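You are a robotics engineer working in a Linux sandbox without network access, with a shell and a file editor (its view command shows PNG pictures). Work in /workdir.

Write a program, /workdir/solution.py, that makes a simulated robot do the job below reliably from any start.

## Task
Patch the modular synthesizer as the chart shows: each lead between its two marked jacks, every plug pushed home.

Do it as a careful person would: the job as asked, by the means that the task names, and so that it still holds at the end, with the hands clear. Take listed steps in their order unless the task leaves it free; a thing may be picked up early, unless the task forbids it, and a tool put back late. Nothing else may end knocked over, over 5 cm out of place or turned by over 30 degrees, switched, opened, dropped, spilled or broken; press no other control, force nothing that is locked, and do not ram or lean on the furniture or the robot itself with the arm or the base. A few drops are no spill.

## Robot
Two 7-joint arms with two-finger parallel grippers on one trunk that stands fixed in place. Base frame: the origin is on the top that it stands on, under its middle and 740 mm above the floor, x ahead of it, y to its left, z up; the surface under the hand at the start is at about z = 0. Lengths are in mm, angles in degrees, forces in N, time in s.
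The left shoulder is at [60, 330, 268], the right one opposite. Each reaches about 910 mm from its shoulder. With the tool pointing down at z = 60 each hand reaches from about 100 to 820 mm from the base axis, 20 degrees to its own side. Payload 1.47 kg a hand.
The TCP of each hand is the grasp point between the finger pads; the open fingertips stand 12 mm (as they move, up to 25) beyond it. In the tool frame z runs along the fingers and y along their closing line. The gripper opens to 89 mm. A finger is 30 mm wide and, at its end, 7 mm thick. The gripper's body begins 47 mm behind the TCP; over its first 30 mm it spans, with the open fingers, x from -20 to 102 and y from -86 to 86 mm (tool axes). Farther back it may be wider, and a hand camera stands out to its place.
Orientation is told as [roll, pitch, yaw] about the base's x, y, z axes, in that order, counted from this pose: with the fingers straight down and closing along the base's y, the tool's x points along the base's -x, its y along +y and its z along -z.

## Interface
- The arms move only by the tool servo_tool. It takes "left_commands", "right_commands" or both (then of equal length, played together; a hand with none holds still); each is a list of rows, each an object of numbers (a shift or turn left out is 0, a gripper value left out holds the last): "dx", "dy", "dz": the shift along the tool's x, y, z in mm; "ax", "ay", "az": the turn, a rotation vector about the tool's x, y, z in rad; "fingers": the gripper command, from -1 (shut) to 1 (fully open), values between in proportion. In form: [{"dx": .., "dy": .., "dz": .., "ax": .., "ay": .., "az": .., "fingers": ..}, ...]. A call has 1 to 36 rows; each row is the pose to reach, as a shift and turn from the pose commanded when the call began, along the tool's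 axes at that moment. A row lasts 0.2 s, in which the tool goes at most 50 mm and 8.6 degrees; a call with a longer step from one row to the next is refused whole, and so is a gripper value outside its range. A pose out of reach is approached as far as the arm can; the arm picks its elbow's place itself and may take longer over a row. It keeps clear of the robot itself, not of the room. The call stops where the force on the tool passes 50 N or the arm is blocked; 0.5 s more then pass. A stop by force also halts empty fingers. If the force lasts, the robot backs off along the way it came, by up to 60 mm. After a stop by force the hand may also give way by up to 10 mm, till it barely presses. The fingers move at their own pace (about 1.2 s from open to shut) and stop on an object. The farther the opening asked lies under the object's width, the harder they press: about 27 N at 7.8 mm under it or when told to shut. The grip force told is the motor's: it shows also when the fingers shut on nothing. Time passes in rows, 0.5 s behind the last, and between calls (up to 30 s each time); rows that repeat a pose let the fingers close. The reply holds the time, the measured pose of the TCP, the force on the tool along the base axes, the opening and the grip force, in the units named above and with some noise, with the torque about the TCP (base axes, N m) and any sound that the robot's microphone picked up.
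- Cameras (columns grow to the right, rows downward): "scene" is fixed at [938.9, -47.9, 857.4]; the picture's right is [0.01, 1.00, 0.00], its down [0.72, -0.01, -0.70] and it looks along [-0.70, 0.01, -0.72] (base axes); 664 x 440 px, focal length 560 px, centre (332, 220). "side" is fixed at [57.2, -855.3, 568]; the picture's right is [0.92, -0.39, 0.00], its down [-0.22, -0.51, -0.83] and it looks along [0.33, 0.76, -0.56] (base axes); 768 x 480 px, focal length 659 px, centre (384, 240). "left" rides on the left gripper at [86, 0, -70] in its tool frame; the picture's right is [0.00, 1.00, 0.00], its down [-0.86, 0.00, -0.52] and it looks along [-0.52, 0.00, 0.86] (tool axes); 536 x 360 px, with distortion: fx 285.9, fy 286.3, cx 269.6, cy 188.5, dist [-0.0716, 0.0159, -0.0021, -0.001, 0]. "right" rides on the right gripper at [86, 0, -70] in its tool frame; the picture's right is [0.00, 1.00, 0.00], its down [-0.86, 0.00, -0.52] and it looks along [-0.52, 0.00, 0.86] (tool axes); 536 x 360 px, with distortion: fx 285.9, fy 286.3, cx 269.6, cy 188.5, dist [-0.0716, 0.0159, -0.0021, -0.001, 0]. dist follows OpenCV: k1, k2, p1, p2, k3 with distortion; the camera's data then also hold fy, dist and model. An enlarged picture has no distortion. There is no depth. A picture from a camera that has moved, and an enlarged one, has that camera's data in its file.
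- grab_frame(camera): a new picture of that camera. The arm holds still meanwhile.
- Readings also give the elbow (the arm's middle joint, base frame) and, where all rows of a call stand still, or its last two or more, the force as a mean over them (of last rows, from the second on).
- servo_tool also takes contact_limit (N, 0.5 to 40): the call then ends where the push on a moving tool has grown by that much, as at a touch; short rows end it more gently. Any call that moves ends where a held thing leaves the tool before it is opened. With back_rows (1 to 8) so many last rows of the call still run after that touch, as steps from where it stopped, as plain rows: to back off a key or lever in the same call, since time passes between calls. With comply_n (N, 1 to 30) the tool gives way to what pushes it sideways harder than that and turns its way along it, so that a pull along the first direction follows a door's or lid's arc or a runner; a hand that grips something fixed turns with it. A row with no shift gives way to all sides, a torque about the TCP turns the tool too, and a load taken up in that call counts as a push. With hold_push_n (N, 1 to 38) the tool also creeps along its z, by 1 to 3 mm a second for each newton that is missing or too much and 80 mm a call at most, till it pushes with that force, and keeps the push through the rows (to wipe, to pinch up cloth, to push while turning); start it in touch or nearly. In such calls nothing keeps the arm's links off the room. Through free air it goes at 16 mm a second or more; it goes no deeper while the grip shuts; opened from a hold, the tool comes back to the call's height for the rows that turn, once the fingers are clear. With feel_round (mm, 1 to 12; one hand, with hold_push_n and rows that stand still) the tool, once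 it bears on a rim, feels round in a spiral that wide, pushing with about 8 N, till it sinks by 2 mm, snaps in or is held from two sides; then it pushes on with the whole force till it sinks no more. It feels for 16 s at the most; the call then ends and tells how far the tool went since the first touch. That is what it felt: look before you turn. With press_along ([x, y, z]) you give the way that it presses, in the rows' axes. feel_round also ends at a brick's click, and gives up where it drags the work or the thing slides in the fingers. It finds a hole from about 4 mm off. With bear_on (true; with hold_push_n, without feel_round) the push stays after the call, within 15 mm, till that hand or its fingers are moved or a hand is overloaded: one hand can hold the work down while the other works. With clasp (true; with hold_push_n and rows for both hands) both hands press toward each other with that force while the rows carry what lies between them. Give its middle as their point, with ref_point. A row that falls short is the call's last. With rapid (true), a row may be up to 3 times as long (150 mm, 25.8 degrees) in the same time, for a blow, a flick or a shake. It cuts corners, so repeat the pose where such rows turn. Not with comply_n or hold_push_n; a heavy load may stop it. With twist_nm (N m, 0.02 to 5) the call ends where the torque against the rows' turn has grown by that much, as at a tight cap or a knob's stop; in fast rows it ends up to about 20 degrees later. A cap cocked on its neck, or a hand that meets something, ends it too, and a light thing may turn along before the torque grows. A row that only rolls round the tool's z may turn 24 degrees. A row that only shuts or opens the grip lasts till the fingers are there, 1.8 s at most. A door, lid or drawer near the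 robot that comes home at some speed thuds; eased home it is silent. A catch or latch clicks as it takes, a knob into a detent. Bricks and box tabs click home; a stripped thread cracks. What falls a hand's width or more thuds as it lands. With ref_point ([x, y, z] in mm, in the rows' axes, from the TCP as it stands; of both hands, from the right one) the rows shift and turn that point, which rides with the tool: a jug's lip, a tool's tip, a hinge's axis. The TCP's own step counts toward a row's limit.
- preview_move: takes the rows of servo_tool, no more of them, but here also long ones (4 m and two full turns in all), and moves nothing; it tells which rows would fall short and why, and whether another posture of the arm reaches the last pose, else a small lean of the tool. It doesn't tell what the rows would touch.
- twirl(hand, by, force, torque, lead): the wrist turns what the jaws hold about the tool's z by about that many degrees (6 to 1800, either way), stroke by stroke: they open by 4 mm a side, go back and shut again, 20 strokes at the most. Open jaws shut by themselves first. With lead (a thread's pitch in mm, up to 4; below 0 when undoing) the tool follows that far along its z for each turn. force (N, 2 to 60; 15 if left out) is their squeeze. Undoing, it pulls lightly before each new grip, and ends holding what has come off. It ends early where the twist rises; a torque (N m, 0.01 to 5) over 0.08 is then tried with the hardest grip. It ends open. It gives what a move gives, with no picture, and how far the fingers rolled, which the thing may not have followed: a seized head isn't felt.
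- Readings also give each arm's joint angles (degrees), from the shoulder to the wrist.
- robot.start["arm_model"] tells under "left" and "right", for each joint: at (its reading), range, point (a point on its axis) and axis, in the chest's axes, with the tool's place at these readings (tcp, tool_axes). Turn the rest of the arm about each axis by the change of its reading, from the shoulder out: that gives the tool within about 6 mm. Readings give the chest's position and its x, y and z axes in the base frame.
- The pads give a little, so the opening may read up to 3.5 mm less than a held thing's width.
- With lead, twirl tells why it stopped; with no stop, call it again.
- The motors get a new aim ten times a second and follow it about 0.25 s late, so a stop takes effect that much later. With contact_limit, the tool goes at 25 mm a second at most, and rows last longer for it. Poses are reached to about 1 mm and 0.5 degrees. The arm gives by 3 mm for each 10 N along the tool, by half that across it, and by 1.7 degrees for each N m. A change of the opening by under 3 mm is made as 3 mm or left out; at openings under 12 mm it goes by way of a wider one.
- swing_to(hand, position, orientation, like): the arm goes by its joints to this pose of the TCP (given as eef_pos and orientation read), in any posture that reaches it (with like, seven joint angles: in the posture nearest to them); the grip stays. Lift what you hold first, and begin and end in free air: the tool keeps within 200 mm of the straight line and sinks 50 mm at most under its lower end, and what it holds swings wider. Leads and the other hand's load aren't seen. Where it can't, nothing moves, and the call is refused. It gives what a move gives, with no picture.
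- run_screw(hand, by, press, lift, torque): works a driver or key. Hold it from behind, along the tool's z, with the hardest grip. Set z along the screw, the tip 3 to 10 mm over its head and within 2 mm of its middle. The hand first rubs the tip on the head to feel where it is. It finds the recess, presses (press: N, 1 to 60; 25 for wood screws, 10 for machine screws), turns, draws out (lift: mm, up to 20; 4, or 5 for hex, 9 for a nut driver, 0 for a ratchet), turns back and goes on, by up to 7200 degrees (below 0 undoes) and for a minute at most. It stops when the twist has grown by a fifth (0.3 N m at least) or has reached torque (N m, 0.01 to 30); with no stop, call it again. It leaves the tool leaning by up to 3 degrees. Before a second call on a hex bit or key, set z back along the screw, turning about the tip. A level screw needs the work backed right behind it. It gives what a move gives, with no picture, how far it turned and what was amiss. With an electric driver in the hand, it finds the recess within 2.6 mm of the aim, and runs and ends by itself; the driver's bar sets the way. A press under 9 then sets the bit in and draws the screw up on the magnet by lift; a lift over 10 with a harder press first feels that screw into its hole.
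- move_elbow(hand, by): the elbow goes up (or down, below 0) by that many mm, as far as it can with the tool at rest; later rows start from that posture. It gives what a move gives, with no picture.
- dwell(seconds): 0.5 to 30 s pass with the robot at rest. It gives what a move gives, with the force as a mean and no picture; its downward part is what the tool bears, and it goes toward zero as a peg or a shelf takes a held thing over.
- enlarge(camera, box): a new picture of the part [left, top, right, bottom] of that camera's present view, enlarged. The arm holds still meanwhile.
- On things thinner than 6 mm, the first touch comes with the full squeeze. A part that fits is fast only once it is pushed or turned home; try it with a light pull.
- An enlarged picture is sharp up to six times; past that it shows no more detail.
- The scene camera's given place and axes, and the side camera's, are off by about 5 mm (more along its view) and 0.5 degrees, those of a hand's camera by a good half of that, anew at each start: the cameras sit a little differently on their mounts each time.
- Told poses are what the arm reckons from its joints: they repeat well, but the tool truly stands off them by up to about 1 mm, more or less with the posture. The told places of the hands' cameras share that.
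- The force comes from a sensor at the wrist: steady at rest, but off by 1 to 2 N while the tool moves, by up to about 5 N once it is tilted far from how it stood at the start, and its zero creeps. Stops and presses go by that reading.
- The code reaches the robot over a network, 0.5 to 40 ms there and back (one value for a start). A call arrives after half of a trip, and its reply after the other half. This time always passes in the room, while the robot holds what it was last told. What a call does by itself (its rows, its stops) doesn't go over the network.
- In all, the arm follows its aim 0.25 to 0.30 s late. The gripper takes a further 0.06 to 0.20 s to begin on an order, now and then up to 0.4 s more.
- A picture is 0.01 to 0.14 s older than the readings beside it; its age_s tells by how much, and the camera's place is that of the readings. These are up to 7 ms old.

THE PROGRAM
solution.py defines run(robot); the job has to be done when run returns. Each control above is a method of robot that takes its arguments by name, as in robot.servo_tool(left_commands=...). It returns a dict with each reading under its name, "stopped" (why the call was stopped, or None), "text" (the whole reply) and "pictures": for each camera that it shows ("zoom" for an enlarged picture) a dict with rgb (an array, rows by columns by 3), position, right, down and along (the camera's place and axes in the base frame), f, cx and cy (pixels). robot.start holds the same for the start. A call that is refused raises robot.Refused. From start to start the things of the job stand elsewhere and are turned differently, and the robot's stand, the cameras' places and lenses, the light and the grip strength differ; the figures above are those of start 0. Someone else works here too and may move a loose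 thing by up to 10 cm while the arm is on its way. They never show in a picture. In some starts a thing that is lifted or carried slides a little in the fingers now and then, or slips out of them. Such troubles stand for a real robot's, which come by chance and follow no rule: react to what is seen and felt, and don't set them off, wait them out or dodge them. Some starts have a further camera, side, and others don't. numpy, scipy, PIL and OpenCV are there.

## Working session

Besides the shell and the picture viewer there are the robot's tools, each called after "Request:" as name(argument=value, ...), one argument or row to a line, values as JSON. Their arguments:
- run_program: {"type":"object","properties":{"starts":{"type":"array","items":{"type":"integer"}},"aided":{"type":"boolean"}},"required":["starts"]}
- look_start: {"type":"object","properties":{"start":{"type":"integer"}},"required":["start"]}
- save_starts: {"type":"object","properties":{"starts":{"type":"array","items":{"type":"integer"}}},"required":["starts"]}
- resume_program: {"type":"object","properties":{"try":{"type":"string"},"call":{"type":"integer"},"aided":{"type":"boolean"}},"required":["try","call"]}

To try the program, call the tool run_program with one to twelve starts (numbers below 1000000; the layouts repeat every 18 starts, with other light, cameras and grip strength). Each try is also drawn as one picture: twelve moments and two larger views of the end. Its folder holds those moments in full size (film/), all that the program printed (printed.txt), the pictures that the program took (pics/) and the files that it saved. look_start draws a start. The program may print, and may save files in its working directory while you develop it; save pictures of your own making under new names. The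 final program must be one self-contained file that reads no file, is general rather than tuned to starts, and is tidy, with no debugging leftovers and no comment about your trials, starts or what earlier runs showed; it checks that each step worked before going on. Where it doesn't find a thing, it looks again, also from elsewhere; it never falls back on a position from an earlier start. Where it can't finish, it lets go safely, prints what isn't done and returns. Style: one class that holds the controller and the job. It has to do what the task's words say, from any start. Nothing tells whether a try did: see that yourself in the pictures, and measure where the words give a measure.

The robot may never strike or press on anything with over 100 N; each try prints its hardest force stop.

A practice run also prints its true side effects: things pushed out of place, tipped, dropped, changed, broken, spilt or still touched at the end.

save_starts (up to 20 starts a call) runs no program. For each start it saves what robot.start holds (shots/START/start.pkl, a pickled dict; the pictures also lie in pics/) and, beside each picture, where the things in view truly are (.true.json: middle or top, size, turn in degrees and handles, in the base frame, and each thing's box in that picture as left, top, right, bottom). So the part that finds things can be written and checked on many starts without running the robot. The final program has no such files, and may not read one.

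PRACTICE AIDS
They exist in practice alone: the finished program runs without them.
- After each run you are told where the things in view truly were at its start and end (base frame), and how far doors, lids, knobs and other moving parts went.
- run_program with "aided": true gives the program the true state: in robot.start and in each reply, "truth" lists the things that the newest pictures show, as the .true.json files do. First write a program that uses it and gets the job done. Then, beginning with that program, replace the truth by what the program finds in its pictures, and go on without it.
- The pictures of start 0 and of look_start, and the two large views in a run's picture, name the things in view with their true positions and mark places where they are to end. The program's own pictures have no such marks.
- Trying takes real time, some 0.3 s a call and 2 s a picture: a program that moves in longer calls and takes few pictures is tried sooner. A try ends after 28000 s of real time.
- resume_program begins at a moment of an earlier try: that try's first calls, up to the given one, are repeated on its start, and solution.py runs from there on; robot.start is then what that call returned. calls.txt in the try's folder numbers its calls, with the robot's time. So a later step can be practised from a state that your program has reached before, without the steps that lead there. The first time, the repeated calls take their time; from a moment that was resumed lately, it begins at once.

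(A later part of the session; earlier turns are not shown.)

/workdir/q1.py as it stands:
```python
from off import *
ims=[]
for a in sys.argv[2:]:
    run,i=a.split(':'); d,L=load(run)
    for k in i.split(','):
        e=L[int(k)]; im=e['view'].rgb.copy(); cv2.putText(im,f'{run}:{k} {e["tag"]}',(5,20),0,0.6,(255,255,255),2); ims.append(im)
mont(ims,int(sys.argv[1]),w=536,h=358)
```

```bash
cd /workdir; awk '{match($0,/^\[c[0-9]+/); k=substr($0,3,RLENGTH-2)+0; if (k>195 && k<420) print}' runs/037_start3013/trace.txt | grep -v -E "BOTTOM|SLIDE" | cut -c1-200; grep -E "cal |ENTER" runs/037_start3007/trace.txt | cut -c1-170
```

```text
[c196 266s p45] ENTER OSC RAMP True tries 1 side 204 (-0 -0 0 0) cost 0.4
[c212 281s p46] SEAT True ['OSC RAMP 0.1']
[c230 305s p52] SURVEY left r(184 197 8) az172 el0 s0.98; y(155 -338 8) az198 el0 s0.61; g(299 -323 -24) az203 el-43 s0.87
[c231 305s p52] PLAN r(184 197 8) az172 el0 s0.98 -> None slant 90 behind 0 side [-0.  -0.1  1. ] J(59 -34 -16 169 -19 49 -130) cost -2.2 nos 0 4s
[c239 323s p53]  inspect r(184 196 7) az173 el-1 s0.74
[c242 326s p54]  inspect r(184 196 7) az173 el-1 s0.77
[c243 329s p54]   touch lower take (238 186 27) (-0 -0 1)
[c247 334s p55]  measure True [55.3  0.3 18.5] slant 91.5 s0.79 w 16.3 F (-0 -0 -0)
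[c247 334s p55] !! lay red 0
[c259 358s p56]  measure True [55.4  1.4 19.5] slant 90.1 s0.81 w 16.3 F (-1 -1 0)
[c259 358s p56] CARRY 0 (7 -2 7 147 3 34 87) snag 0
[c261 362s p56]   touch shift let_go (426 234 33) (-2 -2 1)
[c266 369s p56]   text ['heard: thud']
[c282 395s p62] SURVEY left r(457 143 8) az279 el0 s0.86; y(311 -334 36) az38 el34 s0.63; g(286 -316 -15) az183 el-25 s0.82
[c283 395s p62] PLAN r(457 143 8) az279 el0 s0.86 -> FILTER IN slant 45 behind 0 side [-0.1 -0.   1. ] J(4 -1 -3 150 75 45 -145) cost -10.8 nos 0 3s
[c288 410s p63]  inspect r(457 141 8) az280 el-1 s0.80
[c290 413s p63]   touch lower take (438 206 68) (-1 0 0)
[c292 416s p63] !! take failed r(457 141 8) az280 el-1 s1.00 beh 0 w None
[c310 443s p69] SURVEY left r(456 142 8) az279 el0 s0.88; y(162 -341 -14) az202 el-22 s0.67; g(282 -299 8) az167 el0 s0.86
[c311 443s p69] PLAN r(456 142 8) az279 el0 s0.88 -> FILTER IN slant 45 behind 0 side [-0.1 -0.   1. ] J(4 -1 -3 150 75 45 -145) cost -3.1 nos 0 3s
[c316 458s p70]  inspect r(458 141 8) az281 el0 s0.79
[c318 461s p70]   touch lower take (438 206 68) (-1 1 0)
[c320 465s p70] !! take failed r(458 141 8) az281 el0 s1.00 beh 0 w None
[c340 494s p76] SURVEY left r(455 142 8) az278 el0 s0.86; y(145 -337 8) az194 el0 s0.61; g(299 -325 -27) az200 el-41 s0.86
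[c341 494s p76] PLAN r(455 142 8) az278 el0 s0.86 -> FILTER IN slant 45 behind 0 side [-0.1 -0.   1. ] J(3 -1 -3 150 74 46 -146) cost 4.6 nos 0 3s
[c346 509s p77]  inspect r(458 141 9) az280 el-0 s0.79
[c348 512s p77]   touch lower take (439 206 68) (-1 0 0)
[c350 516s p77] !! take failed r(458 141 9) az280 el-0 s1.00 beh 0 w None
[c371 544s p83] SURVEY left r(457 141 8) az279 el0 s0.88; g(298 -329 -30) az205 el-44 s0.90
[c372 544s p83] PLAN r(457 141 8) az279 el0 s0.88 -> None slant 70 behind 59 side [0. 0. 1.] J(7 0 -5 141 29 45 -119) cost 14.4 nos 0 3s
[c379 565s p83]   touch lower take (445 258 29) (-0 -0 1)
[c385 572s p84] !! take failed r(457 141 8) az279 el0 s0.88 beh 59.0 w 0.0
[c402 595s p90] SURVEY right y(141 -340 8) az195 el0 s0.94; y(151 -386 8) az194 el0 s0.94; g(272 -345 8) az166 el0 s0.97; g(285 -297 8) az165 el0 s0.95
[c403 595s p90] PLAN g(285 -297 8) az165 el0 s0.95 -> AMP LEVEL slant 36 behind 0 side [0. 0. 1.] J(-47 32 45 118 -5 92 -157) cost 3.9 nos 0 8s
[c406 604s p91]  inspect g(283 -298 8) az165 el-0 s0.77
[c409 608s p92]  inspect g(283 -298 7) az165 el0 s0.78
[c411 610s p93]  inspect g(283 -298 7) az165 el-0 s0.78
[c414 614s p94]  measure True [23.9  1.7 67.9] slant 35.9 s0.76 w 15.2 F (-1 -1 0)
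[c18 18s p7] cal right True [ 2.3  1.1 -1.3 -0.1  0.2  0.1] [352.4  10.1  52.   -0. ] [509.4  25.   -6.5]
[c34 36s p13] cal left True [-1.1 -0.8 -5.6 -0.   0.4 -0.2] [351.3   7.9  52.   -0.2] [509.4  25.   -6.5]
[c86 106s p27] ENTER LFO SINE True tries 5 side 264 (-0 -0 0 0) cost 0.1
[c159 210s p41] ENTER FILTER CUTOFF True tries 3 side 264 (-0 -0 0 0) cost 0.3
[c215 280s p48] ENTER FILTER CUTOFF True tries 5 side 204 (-78 -35 27 12) cost 1.4
[c292 380s p64] ENTER OSC RAMP True tries 5 side 204 (-41 -18 0 0) cost 1.2
[c356 468s p75] ENTER FILTER IN True tries 1 side 216 (-0 -0 0 0) cost 0.3
[c427 566s p92] ENTER AMP LEVEL True tries 1 side 144 (-0 0 0 -0) cost 0.4
[c489 654s p104] ENTER ENV OUT True tries 1 side 156 (-0 0 0 -0) cost 0.5
[c550 742s p115] ENTER AMP IN True tries 1 side 120 (-0 0 0 -0) cost 0.2
[c616 842s p126] ENTER FILTER OUT True tries 1 side 156 (-0 0 0 -0) cost 0.3
```

```bash
cd /workdir && grep -c "thud" runs/0{27,29,37}_*/trace.txt | grep -v ":0"; grep -h -o "heard: [a-z, ]*" runs/0{27,29,37}_*/trace.txt | sort | uniq -c; for r in runs/037_*; do grep -B4 thud $r/trace.txt | cut -c1-150; done; ls runs/037_start3013/pics | grep -E "side|scene" | grep png | head -12
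```

```text
runs/029_start2025/trace.txt:1
runs/029_start2027/trace.txt:1
runs/037_start3013/trace.txt:1
      1 heard: pop, thud
    289 heard: snap
      2 heard: thud
[c247 334s p55] !! lay red 0
[c259 358s p56]  measure True [55.4  1.4 19.5] slant 90.1 s0.81 w 16.3 F (-1 -1 0)
[c259 358s p56] CARRY 0 (7 -2 7 147 3 34 87) snag 0
[c261 362s p56]   touch shift let_go (426 234 33) (-2 -2 1)
[c266 369s p56]   text ['heard: thud']
000_scene.png
000_side.png
081_side.png
104_side.png
157_side.png
181_side.png
226_side.png
247_side.png
298_side.png
303_side.png
474_side.png
496_side.png
```

```bash
cd /workdir && python - <<'E'
import cv2,numpy as np
ims=[]
for k in('247','298','303'):
    im=cv2.imread(f'runs/037_start3013/pics/{k}_side.png'); h,w=im.shape[:2]; im=im[int(h*.0):int(h*.7),int(w*.15):int(w*.8)]
    ims.append((255*(cv2.resize(im,(560,385),interpolation=cv2.INTER_CUBIC)/255.)**0.7).astype(np.uint8))
cv2.imwrite('v/a.png',np.hstack(ims))
E
python q1.py 3 037_start3013:55,60,62 && mv v/a.png v/b.png && python - <<'E'
import cv2,numpy as np
ims=[]
for k in('247','298','303'):
    im=cv2.imread(f'/workdir/runs/037_start3013/pics/{k}_side.png'); h,w=im.shape[:2]; im=im[int(h*.0):int(h*.7),int(w*.15):int(w*.8)]
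    ims.append((255*(cv2.resize(im,(536,358),interpolation=cv2.INTER_CUBIC)/255.)**0.7).astype(np.uint8))
cv2.imwrite('/workdir/v/a.png',np.vstack([np.hstack(ims),cv2.imread('/workdir/v/b.png')]))
E
grep -B6 -A2 thud runs/029_start202[57]/trace.txt | cut -c20-190
```

```text
trace.txt-[c462 654s p90] !! carry failed
trace.txt-[c473 683s p90]   touch leg travel (315 -226 238) (0 0 -1)
trace.txt-[c474 685s p90]   travel failed (295 -82 391) (32 -18 -3 111 24 100 -108) at (318 -248 222) (35 -26 -4 142 -16 81 -62)
trace.txt-[c474 685s p90] !! wriggle
trace.txt-[c484 706s p91]   travel failed (345 -83 401) (42 -32 1 123 -3 73 3) at (344 -83 396) (43 -31 0 123 -4 73 3)
trace.txt-[c489 712s p91]   travel failed (377 -83 405) (38 -24 -0 115 1 76 -3) at (375 -83 395) (38 -23 -1 116 1 76 -3)
trace.txt:[c490 714s p91]   text ['heard: pop, thud']
trace.txt-[c499 722s p96] SURVEY right y(332 -113 48) az141 el-12 s0.85; g(248 -275 8) az184 el0 s0.88; g(247 -268 8) az198 el0 s0.87
trace.txt-[c500 722s p96] PLAN y(332 -113 48) az141 el-12 s0.85 -> FILTER OUT slant 54 behind 0 side [-0.1  0.2  1. ] J(23 -0 -1 130 19 68 -127) cost -14.1 nos 0 6s

trace.txt-[c791 1082s p134]   touch leg travel (296 -96 150) (-0 -0 0)
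trace.txt-[c792 1083s p134]   travel failed (295 -34 391) (37 -13 -2 107 25 97 -103) at (293 -101 145) (38 -38 3 175 92 23 65)
trace.txt-[c792 1083s p134] !! wriggle
trace.txt-[c801 1107s p134]   touch leg travel (396 -79 452) (-1 -0 -6)
trace.txt-[c802 1109s p134]   travel failed (326 -34 388) (32 -5 -2 99 28 102 -105) at (390 -86 433) (104 -66 -32 143 99 -37 60)
trace.txt-[c802 1109s p134] !! wriggle
trace.txt:[c814 1130s p135]   text ['heard: thud']
trace.txt-[c823 1136s p140] SURVEY right y(285 -78 34) az245 el-68 s0.62
trace.txt-[c824 1136s p140] PLAN y(285 -78 34) az245 el-68 s0.62 -> AMP IN slant 36 behind 0 side [ 0.1 -0.9  0.3] J(34 -23 -6 158 23 47 104) cost 24.1 nos 0 3s
```

View /workdir/v/a.png

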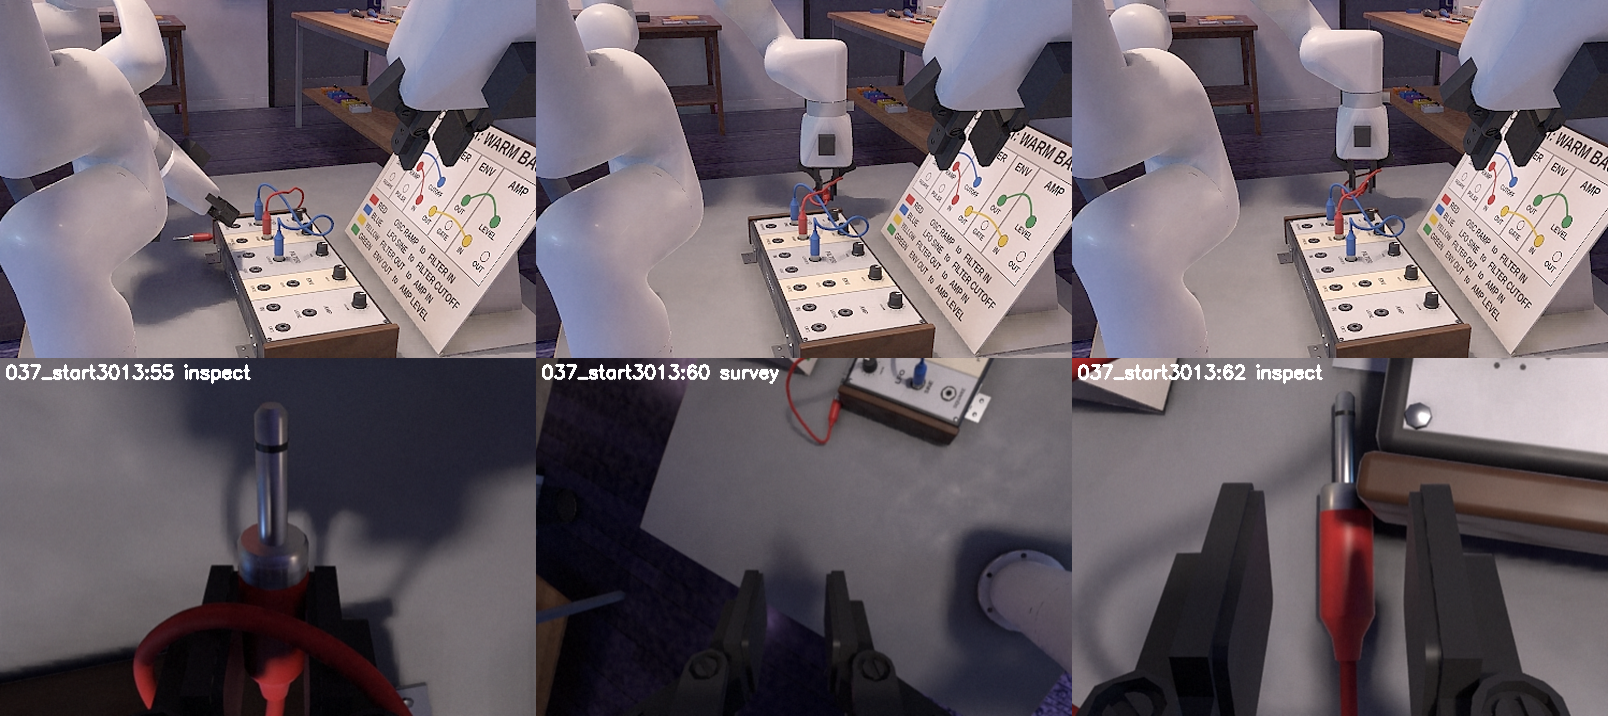

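Request:
run_program(
  starts=[3010,3016,3018,3019,3021,3023,4016,4020,4021,4023,4025,4028],
)

```text
start 3010: the program ran to its end; ended at 1168 s after 766 calls; force stops 0; side effects: none; picture: runs/038_start3010/film.png
truly, at the start (base frame, mm): red patch lead middle [211.0, 149.0, 65.0]; red patch plug middle [112.0, 203.0, 8.0], turned -102.0 degrees; red patch plug middle [103.0, 156.0, 8.0], turned -102.0 degrees; blue patch lead middle [383.0, 289.0, 4.0]; blue patch plug middle [285.0, 391.0, 8.0], turned -126.0 degrees; blue patch plug middle [256.0, 353.0, 8.0], turned -126.0 degrees; yellow patch lead middle [460.0, -285.0, 4.0]; yellow patch plug middle [329.0, -339.0, 8.0], turned -58.0 degrees; yellow patch plug middle [355.0, -379.0, 8.0], turned -58.0 degrees; green patch lead middle [220.0, -262.0, 19.0]; green patch plug middle [134.0, -192.0, 8.0], turned -76.0 degrees; green patch plug middle [146.0, -242.0, 8.0], turned -76.0 degrees; modular rate knob middle [362.0, 178.0, 62.0], turned to 135.0 degrees (shut 0.0, open 270.0); modular volume knob middle [362.0, -138.0, 62.0], turned to 135.0 degrees (shut 0.0, open 270.0); modular pitch knob middle [362.0, 114.0, 62.0], turned to 135.0 degrees (shut 0.0, open 270.0); modular decay knob middle [362.0, -54.0, 62.0], turned to 135.0 degrees (shut 0.0, open 270.0)
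truly, at the end (base frame, mm): red patch lead middle [273.0, 130.0, 123.0]; red patch plug middle [243.0, 56.0, 60.0], turned 4.0 degrees; red patch plug middle [288.0, 114.0, 60.0], turned 63.0 degrees; blue patch lead middle [252.0, 104.0, 96.0]; blue patch plug middle [288.0, 178.0, 60.0], turned 47.0 degrees; blue patch plug middle [288.0, 30.0, 60.0], turned 109.0 degrees; yellow patch lead middle [186.0, -59.0, 150.0]; yellow patch plug middle [243.0, 4.0, 60.0], turned 88.0 degrees; yellow patch plug middle [243.0, -112.0, 60.0], turned -151.0 degrees; green patch lead middle [319.0, -81.0, 127.0]; green patch plug middle [288.0, -138.0, 60.0], turned -125.0 degrees; green patch plug middle [288.0, -54.0, 60.0], turned -17.0 degrees; modular rate knob middle [362.0, 178.0, 62.0], turned to 135.0 degrees (shut 0.0, open 270.0); drum hoop middle [510.0, -625.0, 15.0], turned 90.0 degrees
truly, parts that move: modular rate knob turns from 0 (shut) to 270 (open) degrees: 135 at the start, 135 to 135 on the way, 135 at the end; modular volume knob turns from 0 (shut) to 270 (open) degrees: 135 at the start, 135 to 135 on the way, 135 at the end; modular pitch knob turns from 0 (shut) to 270 (open) degrees: 135 at the start, 135 to 135 on the way, 135 at the end; modular decay knob turns from 0 (shut) to 270 (open) degrees: 135 at the start, 135 to 135 on the way, 135 at the end; modular tone knob turns from 0 (shut) to 270 (open) degrees: 135 at the start, 135 to 135 on the way, 135 at the end
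8 e3; lay yellow 43.0@638

start 3016: the program ran to its end; ended at 845 s after 600 calls; force stops 0; side effects: none; picture: runs/038_start3016/film.png
truly, at the start (base frame, mm): red patch lead middle [324.0, 302.0, 4.0]; red patch plug middle [208.0, 349.0, 8.0], turned -124.0 degrees; red patch plug middle [182.0, 309.0, 8.0], turned -124.0 degrees; blue patch lead middle [389.0, 541.0, 4.0]; blue patch plug middle [259.0, 486.0, 8.0], turned -57.0 degrees; blue patch plug middle [285.0, 446.0, 8.0], turned -57.0 degrees; yellow patch lead middle [331.0, -288.0, 6.0]; yellow patch plug middle [185.0, -309.0, 8.0], turned -71.0 degrees; yellow patch plug middle [221.0, -376.0, 8.0], turned -64.0 degrees; green patch lead middle [356.0, -233.0, 5.0]; green patch plug middle [231.0, -178.0, 9.0], turned 62.0 degrees; green patch plug middle [221.0, -248.0, 8.0], turned 101.0 degrees; modular volume knob middle [412.0, -88.0, 62.0], turned to 135.0 degrees (shut 0.0, open 270.0); modular rate knob middle [412.0, 228.0, 62.0], turned to 135.0 degrees (shut 0.0, open 270.0); modular decay knob middle [412.0, -4.0, 62.0], turned to 135.0 degrees (shut 0.0, open 270.0); modular pitch knob middle [412.0, 164.0, 62.0], turned to 135.0 degrees (shut 0.0, open 270.0)
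truly, at the end (base frame, mm): red patch lead middle [339.0, 171.0, 103.0]; red patch plug middle [338.0, 164.0, 60.0], turned 104.0 degrees; red patch plug middle [293.0, 106.0, 60.0], turned 96.0 degrees; blue patch lead middle [329.0, 182.0, 176.0]; blue patch plug middle [338.0, 80.0, 60.0], turned -50.0 degrees; blue patch plug middle [338.0, 228.0, 60.0], turned -8.0 degrees; yellow patch lead middle [267.0, 10.0, 78.0]; yellow patch plug middle [293.0, 54.0, 60.0], turned -101.0 degrees; yellow patch plug middle [293.0, -62.0, 60.0], turned -165.0 degrees; green patch lead middle [275.0, -35.0, 124.0]; green patch plug middle [338.0, -4.0, 60.0], turned -42.0 degrees; green patch plug middle [338.0, -88.0, 60.0], turned -20.0 degrees; modular rate knob middle [412.0, 228.0, 62.0], turned to 135.0 degrees (shut 0.0, open 270.0); drum hoop middle [560.0, -575.0, 15.0], turned 90.0 degrees; modular pitch knob middle [412.0, 164.0, 62.0], turned to 135.0 degrees (shut 0.0, open 270.0)
truly, parts that move: modular volume knob turns from 0 (shut) to 270 (open) degrees: 135 at the start, 135 to 135 on the way, 135 at the end; modular rate knob turns from 0 (shut) to 270 (open) degrees: 135 at the start, 135 to 135 on the way, 135 at the end; modular decay knob turns from 0 (shut) to 270 (open) degrees: 135 at the start, 135 to 135 on the way, 135 at the end; modular pitch knob turns from 0 (shut) to 270 (open) degrees: 135 at the start, 135 to 135 on the way, 135 at the end; modular tone knob turns from 0 (shut) to 270 (open) degrees: 135 at the start, 135 to 135 on the way, 135 at the end
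8 e5

start 3018: the program ran to its end; ended at 923 s after 652 calls; force stops 0; side effects: none; picture: runs/038_start3018/film.png
truly, at the start (base frame, mm): red patch lead middle [360.0, 239.0, 4.0]; red patch plug middle [220.0, 221.0, 8.0], turned -73.0 degrees; red patch plug middle [234.0, 175.0, 8.0], turned -73.0 degrees; blue patch lead middle [486.0, 275.0, 5.0]; blue patch plug middle [367.0, 351.0, 8.0], turned -113.0 degrees; blue patch plug middle [349.0, 306.0, 8.0], turned -113.0 degrees; yellow patch lead middle [391.0, -530.0, 4.0]; yellow patch plug middle [257.0, -485.0, 8.0], turned -99.0 degrees; yellow patch plug middle [250.0, -532.0, 8.0], turned -99.0 degrees; green patch lead middle [426.0, -398.0, 4.0]; green patch plug middle [288.0, -363.0, 8.0], turned -94.0 degrees; green patch plug middle [285.0, -411.0, 8.0], turned -94.0 degrees; modular rate knob middle [412.0, 78.0, 62.0], turned to 135.0 degrees (shut 0.0, open 270.0); modular pitch knob middle [412.0, 14.0, 62.0], turned to 135.0 degrees (shut 0.0, open 270.0); modular tone knob middle [412.0, -70.0, 62.0], turned to 135.0 degrees (shut 0.0, open 270.0); modular volume knob middle [412.0, -238.0, 62.0], turned to 135.0 degrees (shut 0.0, open 270.0)
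truly, at the end (base frame, mm): red patch lead middle [375.0, -44.0, 103.0]; red patch plug middle [338.0, 14.0, 60.0], turned -69.0 degrees; red patch plug middle [293.0, -44.0, 60.0], turned 61.0 degrees; blue patch lead middle [295.0, -14.0, 92.0]; blue patch plug middle [338.0, 78.0, 60.0], turned -7.0 degrees; blue patch plug middle [338.0, -70.0, 60.0], turned -68.0 degrees; yellow patch lead middle [324.0, -194.0, 131.0]; yellow patch plug middle [293.0, -96.0, 60.0], turned 5.0 degrees; yellow patch plug middle [293.0, -212.0, 60.0], turned -138.0 degrees; green patch lead middle [314.0, -165.0, 103.0]; green patch plug middle [338.0, -154.0, 60.0], turned -71.0 degrees; green patch plug middle [338.0, -238.0, 60.0], turned 126.0 degrees; modular volume knob middle [412.0, -238.0, 62.0], turned to 135.0 degrees (shut 0.0, open 270.0)
truly, parts that move: modular rate knob turns from 0 (shut) to 270 (open) degrees: 135 at the start, 135 to 135 on the way, 135 at the end; modular pitch knob turns from 0 (shut) to 270 (open) degrees: 135 at the start, 135 to 135 on the way, 135 at the end; modular tone knob turns from 0 (shut) to 270 (open) degrees: 135 at the start, 135 to 135 on the way, 135 at the end; modular volume knob turns from 0 (shut) to 270 (open) degrees: 135 at the start, 135 to 135 on the way, 135 at the end; modular decay knob turns from 0 (shut) to 270 (open) degrees: 135 at the start, 135 to 135 on the way, 135 at the end
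8 lay red 0@250

start 3019: the program ran to its end; ended at 817 s after 577 calls; force stops 0; side effects: none; picture: runs/038_start3019/film.png
truly, at the start (base frame, mm): red patch lead middle [285.0, 267.0, 5.0]; red patch plug middle [149.0, 248.0, 8.0], turned -72.0 degrees; red patch plug middle [156.0, 201.0, 8.0], turned -70.0 degrees; blue patch lead middle [312.0, 339.0, 5.0]; blue patch plug middle [167.0, 363.0, 8.0], turned -90.0 degrees; blue patch plug middle [180.0, 325.0, 8.0], turned -96.0 degrees; yellow patch lead middle [470.0, -353.0, 4.0]; yellow patch plug middle [337.0, -399.0, 8.0], turned -61.0 degrees; yellow patch plug middle [360.0, -441.0, 8.0], turned -61.0 degrees; green patch lead middle [338.0, -291.0, 4.0]; green patch plug middle [196.0, -268.0, 8.0], turned -81.0 degrees; green patch plug middle [204.0, -315.0, 8.0], turned -80.0 degrees; modular volume knob middle [412.0, -188.0, 62.0], turned to 135.0 degrees (shut 0.0, open 270.0); modular rate knob middle [412.0, 128.0, 62.0], turned to 135.0 degrees (shut 0.0, open 270.0); modular decay knob middle [412.0, -104.0, 62.0], turned to 135.0 degrees (shut 0.0, open 270.0); modular pitch knob middle [412.0, 64.0, 62.0], turned to 135.0 degrees (shut 0.0, open 270.0)
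truly, at the end (base frame, mm): red patch lead middle [359.0, 82.0, 131.0]; red patch plug middle [338.0, 64.0, 60.0], turned 47.0 degrees; red patch plug middle [293.0, 6.0, 60.0], turned 77.0 degrees; blue patch lead middle [367.0, 85.0, 134.0]; blue patch plug middle [338.0, -20.0, 60.0], turned -62.0 degrees; blue patch plug middle [338.0, 128.0, 60.0], turned -60.0 degrees; yellow patch lead middle [250.0, -117.0, 167.0]; yellow patch plug middle [293.0, -46.0, 60.0], turned 65.0 degrees; yellow patch plug middle [293.0, -162.0, 60.0], turned -163.0 degrees; green patch lead middle [372.0, -153.0, 179.0]; green patch plug middle [338.0, -188.0, 60.0], turned -122.0 degrees; green patch plug middle [338.0, -104.0, 60.0], turned -69.0 degrees; modular volume knob middle [412.0, -188.0, 62.0], turned to 135.0 degrees (shut 0.0, open 270.0)
truly, parts that move: modular volume knob turns from 0 (shut) to 270 (open) degrees: 135 at the start, 135 to 135 on the way, 135 at the end; modular rate knob turns from 0 (shut) to 270 (open) degrees: 135 at the start, 135 to 135 on the way, 135 at the end; modular decay knob turns from 0 (shut) to 270 (open) degrees: 135 at the start, 135 to 135 on the way, 135 at the end; modular pitch knob turns from 0 (shut) to 270 (open) degrees: 135 at the start, 135 to 135 on the way, 135 at the end; modular tone knob turns from 0 (shut) to 270 (open) degrees: 135 at the start, 135 to 135 on the way, 135 at the end
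8

start 3021: the program ran to its end; ended at 1298 s after 919 calls; force stops 0; side effects: none; picture: runs/038_start3021/film.png
truly, at the start (base frame, mm): red patch lead middle [349.0, 267.0, 5.0]; red patch plug middle [212.0, 298.0, 8.0], turned -95.0 degrees; red patch plug middle [207.0, 250.0, 8.0], turned -95.0 degrees; blue patch lead middle [405.0, 319.0, 4.0]; blue patch plug middle [284.0, 391.0, 8.0], turned -111.0 degrees; blue patch plug middle [267.0, 347.0, 8.0], turned -111.0 degrees; yellow patch lead middle [273.0, -461.0, 4.0]; yellow patch plug middle [174.0, -360.0, 8.0], turned -126.0 degrees; yellow patch plug middle [146.0, -399.0, 8.0], turned -126.0 degrees; green patch lead middle [328.0, -233.0, 4.0]; green patch plug middle [184.0, -222.0, 8.0], turned -74.0 degrees; green patch plug middle [197.0, -268.0, 8.0], turned -74.0 degrees; modular rate knob middle [412.0, 178.0, 62.0], turned to 135.0 degrees (shut 0.0, open 270.0); modular pitch knob middle [412.0, 114.0, 62.0], turned to 135.0 degrees (shut 0.0, open 270.0); modular tone knob middle [412.0, 30.0, 62.0], turned to 135.0 degrees (shut 0.0, open 270.0); modular volume knob middle [412.0, -138.0, 62.0], turned to 135.0 degrees (shut 0.0, open 270.0)
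truly, at the end (base frame, mm): red patch lead middle [328.0, 132.0, 95.0]; red patch plug middle [338.0, 114.0, 60.0], turned -52.0 degrees; red patch plug middle [293.0, 56.0, 60.0], turned 79.0 degrees; blue patch lead middle [367.0, 104.0, 96.0]; blue patch plug middle [338.0, 178.0, 60.0], turned -70.0 degrees; blue patch plug middle [338.0, 30.0, 60.0], turned 135.0 degrees; yellow patch lead middle [246.0, -53.0, 104.0]; yellow patch plug middle [293.0, 4.0, 60.0], turned 106.0 degrees; yellow patch plug middle [293.0, -112.0, 60.0], turned -138.0 degrees; green patch lead middle [356.0, -87.0, 186.0]; green patch plug middle [338.0, -138.0, 60.0], turned -122.0 degrees; green patch plug middle [338.0, -54.0, 60.0], turned -69.0 degrees; modular rate knob middle [412.0, 178.0, 62.0], turned to 135.0 degrees (shut 0.0, open 270.0)
truly, parts that move: modular rate knob turns from 0 (shut) to 270 (open) degrees: 135 at the start, 135 to 135 on the way, 135 at the end; modular pitch knob turns from 0 (shut) to 270 (open) degrees: 135 at the start, 135 to 135 on the way, 135 at the end; modular tone knob turns from 0 (shut) to 270 (open) degrees: 135 at the start, 135 to 135 on the way, 135 at the end; modular volume knob turns from 0 (shut) to 270 (open) degrees: 135 at the start, 135 to 135 on the way, 135 at the end; modular decay knob turns from 0 (shut) to 270 (open) degrees: 135 at the start, 135 to 135 on the way, 135 at the end
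8 lay blue 43.0@187; blocked FILTER CUTOFF 32@261; blocked FILTER CUTOFF 32@298; blocked FILTER CUTOFF 32@329; blocked FILTER CUTOFF 32@360; lay blue 0@374; blocked FILTER CUTOFF 32@453; lay red -43@525

start 3023: the program ran to its end; ended at 907 s after 636 calls; force stops 0; side effects: none; picture: runs/038_start3023/film.png
truly, at the start (base frame, mm): red patch lead middle [370.0, 266.0, 4.0]; red patch plug middle [238.0, 311.0, 8.0], turned -102.0 degrees; red patch plug middle [228.0, 264.0, 8.0], turned -102.0 degrees; blue patch lead middle [481.0, 388.0, 4.0]; blue patch plug middle [340.0, 388.0, 8.0], turned -80.0 degrees; blue patch plug middle [348.0, 341.0, 8.0], turned -80.0 degrees; yellow patch lead middle [368.0, -320.0, 4.0]; yellow patch plug middle [232.0, -359.0, 8.0], turned -64.0 degrees; yellow patch plug middle [254.0, -403.0, 8.0], turned -64.0 degrees; green patch lead middle [254.0, -227.0, 4.0]; green patch plug middle [181.0, -135.0, 8.0], turned -82.0 degrees; green patch plug middle [187.0, -182.0, 8.0], turned -82.0 degrees; modular rate knob middle [412.0, 178.0, 62.0], turned to 135.0 degrees (shut 0.0, open 270.0); modular pitch knob middle [412.0, 114.0, 62.0], turned to 135.0 degrees (shut 0.0, open 270.0); modular tone knob middle [412.0, 30.0, 62.0], turned to 135.0 degrees (shut 0.0, open 270.0); patch chart middle [623.0, 104.0, 133.0], turned -86.0 degrees
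truly, at the end (base frame, mm): red patch lead middle [347.0, 114.0, 105.0]; red patch plug middle [338.0, 114.0, 60.0], turned 6.0 degrees; red patch plug middle [293.0, 56.0, 60.0], turned 106.0 degrees; blue patch lead middle [310.0, 78.0, 99.0]; blue patch plug middle [338.0, 30.0, 60.0], turned 57.0 degrees; blue patch plug middle [338.0, 178.0, 60.0], turned -9.0 degrees; yellow patch lead middle [324.0, -62.0, 94.0]; yellow patch plug middle [293.0, 4.0, 61.0], turned -95.0 degrees; yellow patch plug middle [293.0, -112.0, 60.0], turned -150.0 degrees; green patch lead middle [278.0, -79.0, 97.0]; green patch plug middle [338.0, -138.0, 60.0], turned -124.0 degrees; green patch plug middle [338.0, -54.0, 60.0], turned -97.0 degrees; modular rate knob middle [412.0, 178.0, 62.0], turned to 135.0 degrees (shut 0.0, open 270.0)
truly, parts that move: modular rate knob turns from 0 (shut) to 270 (open) degrees: 135 at the start, 135 to 135 on the way, 135 at the end; modular pitch knob turns from 0 (shut) to 270 (open) degrees: 135 at the start, 135 to 135 on the way, 135 at the end; modular tone knob turns from 0 (shut) to 270 (open) degrees: 135 at the start, 135 to 135 on the way, 135 at the end; modular volume knob turns from 0 (shut) to 270 (open) degrees: 135 at the start, 135 to 135 on the way, 135 at the end; modular decay knob turns from 0 (shut) to 270 (open) degrees: 135 at the start, 135 to 135 on the way, 135 at the end
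8 e5; wriggle@243

start 4016: the program ran to its end; ended at 1575 s after 997 calls; force stops 0; side effects: none; picture: runs/038_start4016/film.png
truly, at the start (base frame, mm): red patch lead middle [472.0, 256.0, 4.0]; red patch plug middle [332.0, 272.0, 8.0], turned -87.0 degrees; red patch plug middle [335.0, 224.0, 8.0], turned -87.0 degrees; blue patch lead middle [327.0, 300.0, 4.0]; blue patch plug middle [196.0, 317.0, 8.0], turned -101.0 degrees; blue patch plug middle [187.0, 270.0, 8.0], turned -101.0 degrees; yellow patch lead middle [307.0, -380.0, 4.0]; yellow patch plug middle [164.0, -385.0, 8.0], turned -73.0 degrees; yellow patch plug middle [179.0, -431.0, 8.0], turned -73.0 degrees; green patch lead middle [492.0, -332.0, 4.0]; green patch plug middle [357.0, -290.0, 8.0], turned -97.0 degrees; green patch plug middle [351.0, -338.0, 8.0], turned -97.0 degrees; modular rate knob middle [412.0, 128.0, 62.0], turned to 135.0 degrees (shut 0.0, open 270.0); modular pitch knob middle [412.0, 64.0, 62.0], turned to 135.0 degrees (shut 0.0, open 270.0); modular volume knob middle [412.0, -188.0, 62.0], turned to 135.0 degrees (shut 0.0, open 270.0); modular tone knob middle [412.0, -20.0, 62.0], turned to 135.0 degrees (shut 0.0, open 270.0)
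truly, at the end (base frame, mm): red patch lead middle [320.0, -18.0, 88.0]; red patch plug middle [338.0, 64.0, 60.0], turned -33.0 degrees; red patch plug middle [293.0, 6.0, 60.0], turned 164.0 degrees; blue patch lead middle [329.0, 36.0, 105.0]; blue patch plug middle [338.0, -20.0, 60.0], turned -25.0 degrees; blue patch plug middle [338.0, 128.0, 60.0], turned -71.0 degrees; yellow patch lead middle [247.0, -120.0, 174.0]; yellow patch plug middle [293.0, -46.0, 60.0], turned -113.0 degrees; yellow patch plug middle [293.0, -162.0, 60.0], turned -141.0 degrees; green patch lead middle [367.0, -148.0, 194.0]; green patch plug middle [338.0, -104.0, 60.0], turned -58.0 degrees; green patch plug middle [338.0, -188.0, 60.0], turned -137.0 degrees; modular volume knob middle [412.0, -188.0, 62.0], turned to 135.0 degrees (shut 0.0, open 270.0)
truly, parts that move: modular rate knob turns from 0 (shut) to 270 (open) degrees: 135 at the start, 135 to 135 on the way, 135 at the end; modular pitch knob turns from 0 (shut) to 270 (open) degrees: 135 at the start, 135 to 135 on the way, 135 at the end; modular volume knob turns from 0 (shut) to 270 (open) degrees: 135 at the start, 135 to 135 on the way, 135 at the end; modular tone knob turns from 0 (shut) to 270 (open) degrees: 135 at the start, 135 to 135 on the way, 135 at the end; modular decay knob turns from 0 (shut) to 270 (open) degrees: 135 at the start, 135 to 135 on the way, 135 at the end
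8 lay green -43@388; lay yellow -33@572; lay yellow 0@612; lay yellow -41@656; approach failed y(355 -400 8) az319 el0 s0.97@690; lay yellow -43@720; approach failed y(353 -401 8) az318 el0 s0.98@754; lay yellow -33@787; take failed y(355 -402 7) az318 el-0 s1.00 beh -41 w 0.0@829; lay yellow 0@860

start 4020: the program ran to its end; ended at 1056 s after 744 calls; force stops 0; side effects: none; picture: runs/038_start4020/film.png
truly, at the start (base frame, mm): red patch lead middle [282.0, 280.0, 4.0]; red patch plug middle [142.0, 262.0, 8.0], turned -73.0 degrees; red patch plug middle [156.0, 216.0, 8.0], turned -73.0 degrees; blue patch lead middle [455.0, 428.0, 4.0]; blue patch plug middle [324.0, 375.0, 8.0], turned -58.0 degrees; blue patch plug middle [350.0, 334.0, 8.0], turned -58.0 degrees; yellow patch lead middle [445.0, -360.0, 4.0]; yellow patch plug middle [312.0, -408.0, 8.0], turned -60.0 degrees; yellow patch plug middle [336.0, -449.0, 8.0], turned -60.0 degrees; green patch lead middle [195.0, -134.0, 25.0]; green patch plug middle [121.0, -219.0, 8.0], turned -58.0 degrees; green patch plug middle [147.0, -259.0, 8.0], turned -58.0 degrees; modular rate knob middle [362.0, 128.0, 62.0], turned to 135.0 degrees (shut 0.0, open 270.0); modular pitch knob middle [362.0, 64.0, 62.0], turned to 135.0 degrees (shut 0.0, open 270.0); modular tone knob middle [362.0, -20.0, 62.0], turned to 135.0 degrees (shut 0.0, open 270.0); modular volume knob middle [362.0, -188.0, 62.0], turned to 135.0 degrees (shut 0.0, open 270.0)
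truly, at the end (base frame, mm): red patch lead middle [284.0, 36.0, 89.0]; red patch plug middle [288.0, 64.0, 60.0], turned -66.0 degrees; red patch plug middle [243.0, 6.0, 60.0], turned 22.0 degrees; blue patch lead middle [330.0, 36.0, 97.0]; blue patch plug middle [288.0, -20.0, 60.0], turned 69.0 degrees; blue patch plug middle [288.0, 128.0, 60.0], turned -9.0 degrees; yellow patch lead middle [234.0, -154.0, 100.0]; yellow patch plug middle [243.0, -46.0, 60.0], turned 37.0 degrees; yellow patch plug middle [243.0, -162.0, 60.0], turned -138.0 degrees; green patch lead middle [351.0, -153.0, 113.0]; green patch plug middle [288.0, -188.0, 60.0], turned -124.0 degrees; green patch plug middle [288.0, -104.0, 60.0], turned -42.0 degrees; modular volume knob middle [362.0, -188.0, 62.0], turned to 135.0 degrees (shut 0.0, open 270.0)
truly, parts that move: modular rate knob turns from 0 (shut) to 270 (open) degrees: 135 at the start, 135 to 135 on the way, 135 at the end; modular pitch knob turns from 0 (shut) to 270 (open) degrees: 135 at the start, 135 to 135 on the way, 135 at the end; modular tone knob turns from 0 (shut) to 270 (open) degrees: 135 at the start, 135 to 135 on the way, 135 at the end; modular volume knob turns from 0 (shut) to 270 (open) degrees: 135 at the start, 135 to 135 on the way, 135 at the end; modular decay knob turns from 0 (shut) to 270 (open) degrees: 135 at the start, 135 to 135 on the way, 135 at the end
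8 e2; lay red -43@249; blocked FILTER IN 32@333; e2; blocked AMP IN 32@586

start 4021: the program ran to its end; ended at 1720 s after 1149 calls; force stops 0; side effects: none; picture: runs/038_start4021/film.png
truly, at the start (base frame, mm): red patch lead middle [353.0, 279.0, 4.0]; red patch plug middle [213.0, 257.0, 8.0], turned -71.0 degrees; red patch plug middle [229.0, 212.0, 8.0], turned -71.0 degrees; blue patch lead middle [413.0, 410.0, 4.0]; blue patch plug middle [283.0, 354.0, 8.0], turned -57.0 degrees; blue patch plug middle [310.0, 314.0, 8.0], turned -57.0 degrees; yellow patch lead middle [314.0, -332.0, 7.0]; yellow patch plug middle [173.0, -331.0, 8.0], turned -76.0 degrees; yellow patch plug middle [185.0, -378.0, 8.0], turned -76.0 degrees; green patch lead middle [446.0, -367.0, 4.0]; green patch plug middle [317.0, -308.0, 8.0], turned -105.0 degrees; green patch plug middle [305.0, -354.0, 8.0], turned -105.0 degrees; modular volume knob middle [412.0, -188.0, 62.0], turned to 135.0 degrees (shut 0.0, open 270.0); modular rate knob middle [412.0, 128.0, 62.0], turned to 135.0 degrees (shut 0.0, open 270.0); modular decay knob middle [412.0, -104.0, 62.0], turned to 135.0 degrees (shut 0.0, open 270.0); modular pitch knob middle [412.0, 64.0, 62.0], turned to 135.0 degrees (shut 0.0, open 270.0)
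truly, at the end (base frame, mm): red patch lead middle [355.0, 7.0, 169.0]; red patch plug middle [338.0, 64.0, 60.0], turned -56.0 degrees; red patch plug middle [293.0, 6.0, 60.0], turned 79.0 degrees; blue patch lead middle [394.0, 31.0, 123.0]; blue patch plug middle [338.0, -20.0, 60.0], turned 60.0 degrees; blue patch plug middle [338.0, 128.0, 60.0], turned -20.0 degrees; yellow patch lead middle [269.0, -121.0, 67.0]; yellow patch plug middle [293.0, -46.0, 60.0], turned -167.0 degrees; yellow patch plug middle [293.0, -162.0, 60.0], turned -69.0 degrees; green patch lead middle [362.0, -149.0, 102.0]; green patch plug middle [338.0, -104.0, 60.0], turned -58.0 degrees; green patch plug middle [338.0, -188.0, 60.0], turned 125.0 degrees; modular volume knob middle [412.0, -188.0, 62.0], turned to 135.0 degrees (shut 0.0, open 270.0)
truly, parts that move: modular volume knob turns from 0 (shut) to 270 (open) degrees: 135 at the start, 135 to 135 on the way, 135 at the end; modular rate knob turns from 0 (shut) to 270 (open) degrees: 135 at the start, 135 to 135 on the way, 135 at the end; modular decay knob turns from 0 (shut) to 270 (open) degrees: 135 at the start, 135 to 135 on the way, 135 at the end; modular pitch knob turns from 0 (shut) to 270 (open) degrees: 135 at the start, 135 to 135 on the way, 135 at the end; modular tone knob turns from 0 (shut) to 270 (open) degrees: 135 at the start, 135 to 135 on the way, 135 at the end
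8 lay red 0@245; blocked AMP IN 32@394; approach failed y(123 -326 3) az220 el-14 s1.00@475; take failed g(275 -269 7) az184 el-7 s0.94 beh 123.0 w 18.3@657; take failed g(277 -269 0) az183 el-16 s0.90 beh 123.0 w 0.0@690; lay green 139.0@720; seat failed ['ENV OUT 3.3', 'ENV OUT 0.1']@815; blocked ENV OUT 32@875; unseated {'AMP IN'}@963; blocked AMP IN 32@1062

start 4023: the program ran to its end; ended at 1204 s after 807 calls; force stops 0; side effects: none; picture: runs/038_start4023/film.png
truly, at the start (base frame, mm): red patch lead middle [253.0, 160.0, 77.0]; red patch plug middle [177.0, 201.0, 8.0], turned -96.0 degrees; red patch plug middle [172.0, 153.0, 8.0], turned -96.0 degrees; blue patch lead middle [454.0, 342.0, 4.0]; blue patch plug middle [337.0, 421.0, 8.0], turned -114.0 degrees; blue patch plug middle [317.0, 377.0, 8.0], turned -114.0 degrees; yellow patch lead middle [308.0, -326.0, 3.0]; yellow patch plug middle [167.0, -347.0, 8.0], turned -52.0 degrees; yellow patch plug middle [197.0, -385.0, 8.0], turned -52.0 degrees; green patch lead middle [425.0, -255.0, 4.0]; green patch plug middle [284.0, -257.0, 8.0], turned -79.0 degrees; green patch plug middle [293.0, -304.0, 8.0], turned -79.0 degrees; modular volume knob middle [412.0, -138.0, 62.0], turned to 135.0 degrees (shut 0.0, open 270.0); modular rate knob middle [412.0, 178.0, 62.0], turned to 135.0 degrees (shut 0.0, open 270.0); modular pitch knob middle [412.0, 114.0, 62.0], turned to 135.0 degrees (shut 0.0, open 270.0); modular decay knob middle [412.0, -54.0, 62.0], turned to 135.0 degrees (shut 0.0, open 270.0)
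truly, at the end (base frame, mm): red patch lead middle [322.0, 42.0, 106.0]; red patch plug middle [338.0, 114.0, 60.0], turned -28.0 degrees; red patch plug middle [293.0, 56.0, 60.0], turned 20.0 degrees; blue patch lead middle [313.0, 97.0, 122.0]; blue patch plug middle [338.0, 178.0, 60.0], turned 6.0 degrees; blue patch plug middle [338.0, 30.0, 60.0], turned 174.0 degrees; yellow patch lead middle [235.0, -78.0, 153.0]; yellow patch plug middle [293.0, 4.0, 60.0], turned -110.0 degrees; yellow patch plug middle [293.0, -112.0, 60.0], turned -139.0 degrees; green patch lead middle [382.0, -95.0, 185.0]; green patch plug middle [338.0, -54.0, 60.0], turned -36.0 degrees; green patch plug middle [338.0, -138.0, 60.0], turned -150.0 degrees; modular rate knob middle [412.0, 178.0, 62.0], turned to 135.0 degrees (shut 0.0, open 270.0)
truly, parts that move: modular volume knob turns from 0 (shut) to 270 (open) degrees: 135 at the start, 135 to 135 on the way, 135 at the end; modular rate knob turns from 0 (shut) to 270 (open) degrees: 135 at the start, 135 to 135 on the way, 135 at the end; modular pitch knob turns from 0 (shut) to 270 (open) degrees: 135 at the start, 135 to 135 on the way, 135 at the end; modular decay knob turns from 0 (shut) to 270 (open) degrees: 135 at the start, 135 to 135 on the way, 135 at the end; modular tone knob turns from 0 (shut) to 270 (open) degrees: 135 at the start, 135 to 135 on the way, 135 at the end
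8 approach failed r(139 158 8) az174 el0 s0.91@175; take failed r(109 192 8) az184 el0 s1.00 beh 0 w None@207; e4; take failed g(247 -253 2) az197 el-9 s1.00 beh 155.0 w 0.0@478; take failed g(248 -251 8) az194 el1 s1.00 beh -41 w None@511; lay green -43@693

start 4025: the program ran to its end; ended at 824 s after 610 calls; force stops 0; side effects: none; picture: runs/038_start4025/film.png
truly, at the start (base frame, mm): red patch lead middle [245.0, 133.0, 28.0]; red patch plug middle [187.0, 249.0, 8.0], turned -117.0 degrees; red patch plug middle [171.0, 205.0, 8.0], turned -110.0 degrees; blue patch lead middle [356.0, 342.0, 4.0]; blue patch plug middle [231.0, 407.0, 8.0], turned -108.0 degrees; blue patch plug middle [216.0, 362.0, 8.0], turned -108.0 degrees; yellow patch lead middle [397.0, -329.0, 4.0]; yellow patch plug middle [256.0, -332.0, 8.0], turned -79.0 degrees; yellow patch plug middle [265.0, -379.0, 8.0], turned -79.0 degrees; green patch lead middle [240.0, -152.0, 4.0]; green patch plug middle [154.0, -98.0, 8.0], turned -57.0 degrees; green patch plug middle [180.0, -138.0, 8.0], turned -57.0 degrees; modular volume knob middle [412.0, -88.0, 62.0], turned to 135.0 degrees (shut 0.0, open 270.0); modular rate knob middle [412.0, 228.0, 62.0], turned to 135.0 degrees (shut 0.0, open 270.0); modular decay knob middle [412.0, -4.0, 62.0], turned to 135.0 degrees (shut 0.0, open 270.0); modular pitch knob middle [412.0, 164.0, 62.0], turned to 135.0 degrees (shut 0.0, open 270.0)
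truly, at the end (base frame, mm): red patch lead middle [322.0, 144.0, 187.0]; red patch plug middle [293.0, 106.0, 60.0], turned -131.0 degrees; red patch plug middle [338.0, 164.0, 60.0], turned -35.0 degrees; blue patch lead middle [369.0, 158.0, 105.0]; blue patch plug middle [338.0, 228.0, 60.0], turned 129.0 degrees; blue patch plug middle [338.0, 80.0, 60.0], turned 31.0 degrees; yellow patch lead middle [350.0, -35.0, 150.0]; yellow patch plug middle [293.0, 54.0, 60.0], turned 154.0 degrees; yellow patch plug middle [293.0, -62.0, 60.0], turned -104.0 degrees; green patch lead middle [281.0, -61.0, 93.0]; green patch plug middle [338.0, -88.0, 60.0], turned -124.0 degrees; green patch plug middle [338.0, -4.0, 60.0], turned -155.0 degrees; modular rate knob middle [412.0, 228.0, 62.0], turned to 135.0 degrees (shut 0.0, open 270.0); drum hoop middle [560.0, -575.0, 15.0], turned 90.0 degrees; modular pitch knob middle [412.0, 164.0, 62.0], turned to 135.0 degrees (shut 0.0, open 270.0)
truly, parts that move: modular volume knob turns from 0 (shut) to 270 (open) degrees: 135 at the start, 135 to 135 on the way, 135 at the end; modular rate knob turns from 0 (shut) to 270 (open) degrees: 135 at the start, 135 to 135 on the way, 135 at the end; modular decay knob turns from 0 (shut) to 270 (open) degrees: 135 at the start, 135 to 135 on the way, 135 at the end; modular pitch knob turns from 0 (shut) to 270 (open) degrees: 135 at the start, 135 to 135 on the way, 135 at the end; modular tone knob turns from 0 (shut) to 270 (open) degrees: 135 at the start, 135 to 135 on the way, 135 at the end
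8 e5; e2

start 4028: the program ran to its end; ended at 1180 s after 820 calls; force stops 0; side effects: none; picture: runs/038_start4028/film.png
truly, at the start (base frame, mm): red patch lead middle [224.0, 217.0, 4.0]; red patch plug middle [82.0, 213.0, 8.0], turned -79.0 degrees; red patch plug middle [92.0, 166.0, 8.0], turned -79.0 degrees; blue patch lead middle [354.0, 289.0, 4.0]; blue patch plug middle [213.0, 282.0, 8.0], turned -77.0 degrees; blue patch plug middle [224.0, 235.0, 8.0], turned -76.0 degrees; yellow patch lead middle [287.0, -433.0, 4.0]; yellow patch plug middle [148.0, -422.0, 8.0], turned -85.0 degrees; yellow patch plug middle [148.0, -461.0, 8.0], turned -88.0 degrees; green patch lead middle [354.0, -337.0, 4.0]; green patch plug middle [211.0, -303.0, 8.0], turned -97.0 degrees; green patch plug middle [221.0, -342.0, 8.0], turned -101.0 degrees; modular volume knob middle [362.0, -188.0, 62.0], turned to 135.0 degrees (shut 0.0, open 270.0); modular decay knob middle [362.0, -104.0, 62.0], turned to 135.0 degrees (shut 0.0, open 270.0); modular rate knob middle [362.0, 128.0, 62.0], turned to 135.0 degrees (shut 0.0, open 270.0); modular pitch knob middle [362.0, 64.0, 62.0], turned to 135.0 degrees (shut 0.0, open 270.0)
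truly, at the end (base frame, mm): red patch lead middle [319.0, 6.0, 120.0]; red patch plug middle [288.0, 64.0, 60.0], turned -88.0 degrees; red patch plug middle [243.0, 6.0, 60.0], turned 92.0 degrees; blue patch lead middle [258.0, 53.0, 95.0]; blue patch plug middle [288.0, 128.0, 60.0], turned -58.0 degrees; blue patch plug middle [288.0, -20.0, 60.0], turned -7.0 degrees; yellow patch lead middle [196.0, -114.0, 173.0]; yellow patch plug middle [243.0, -46.0, 60.0], turned -127.0 degrees; yellow patch plug middle [243.0, -162.0, 60.0], turned -154.0 degrees; green patch lead middle [234.0, -104.0, 141.0]; green patch plug middle [288.0, -104.0, 60.0], turned -69.0 degrees; green patch plug middle [288.0, -188.0, 60.0], turned -147.0 degrees; modular volume knob middle [362.0, -188.0, 62.0], turned to 135.0 degrees (shut 0.0, open 270.0)
truly, parts that move: modular volume knob turns from 0 (shut) to 270 (open) degrees: 135 at the start, 135 to 135 on the way, 135 at the end; modular decay knob turns from 0 (shut) to 270 (open) degrees: 135 at the start, 135 to 135 on the way, 135 at the end; modular rate knob turns from 0 (shut) to 270 (open) degrees: 135 at the start, 135 to 135 on the way, 135 at the end; modular pitch knob turns from 0 (shut) to 270 (open) degrees: 135 at the start, 135 to 135 on the way, 135 at the end; modular tone knob turns from 0 (shut) to 270 (open) degrees: 135 at the start, 135 to 135 on the way, 135 at the end
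8 e5; e2; blocked OSC RAMP 32@236; e2; lay green -43@464; e3; lay yellow -33@648; lay yellow 0@696
```

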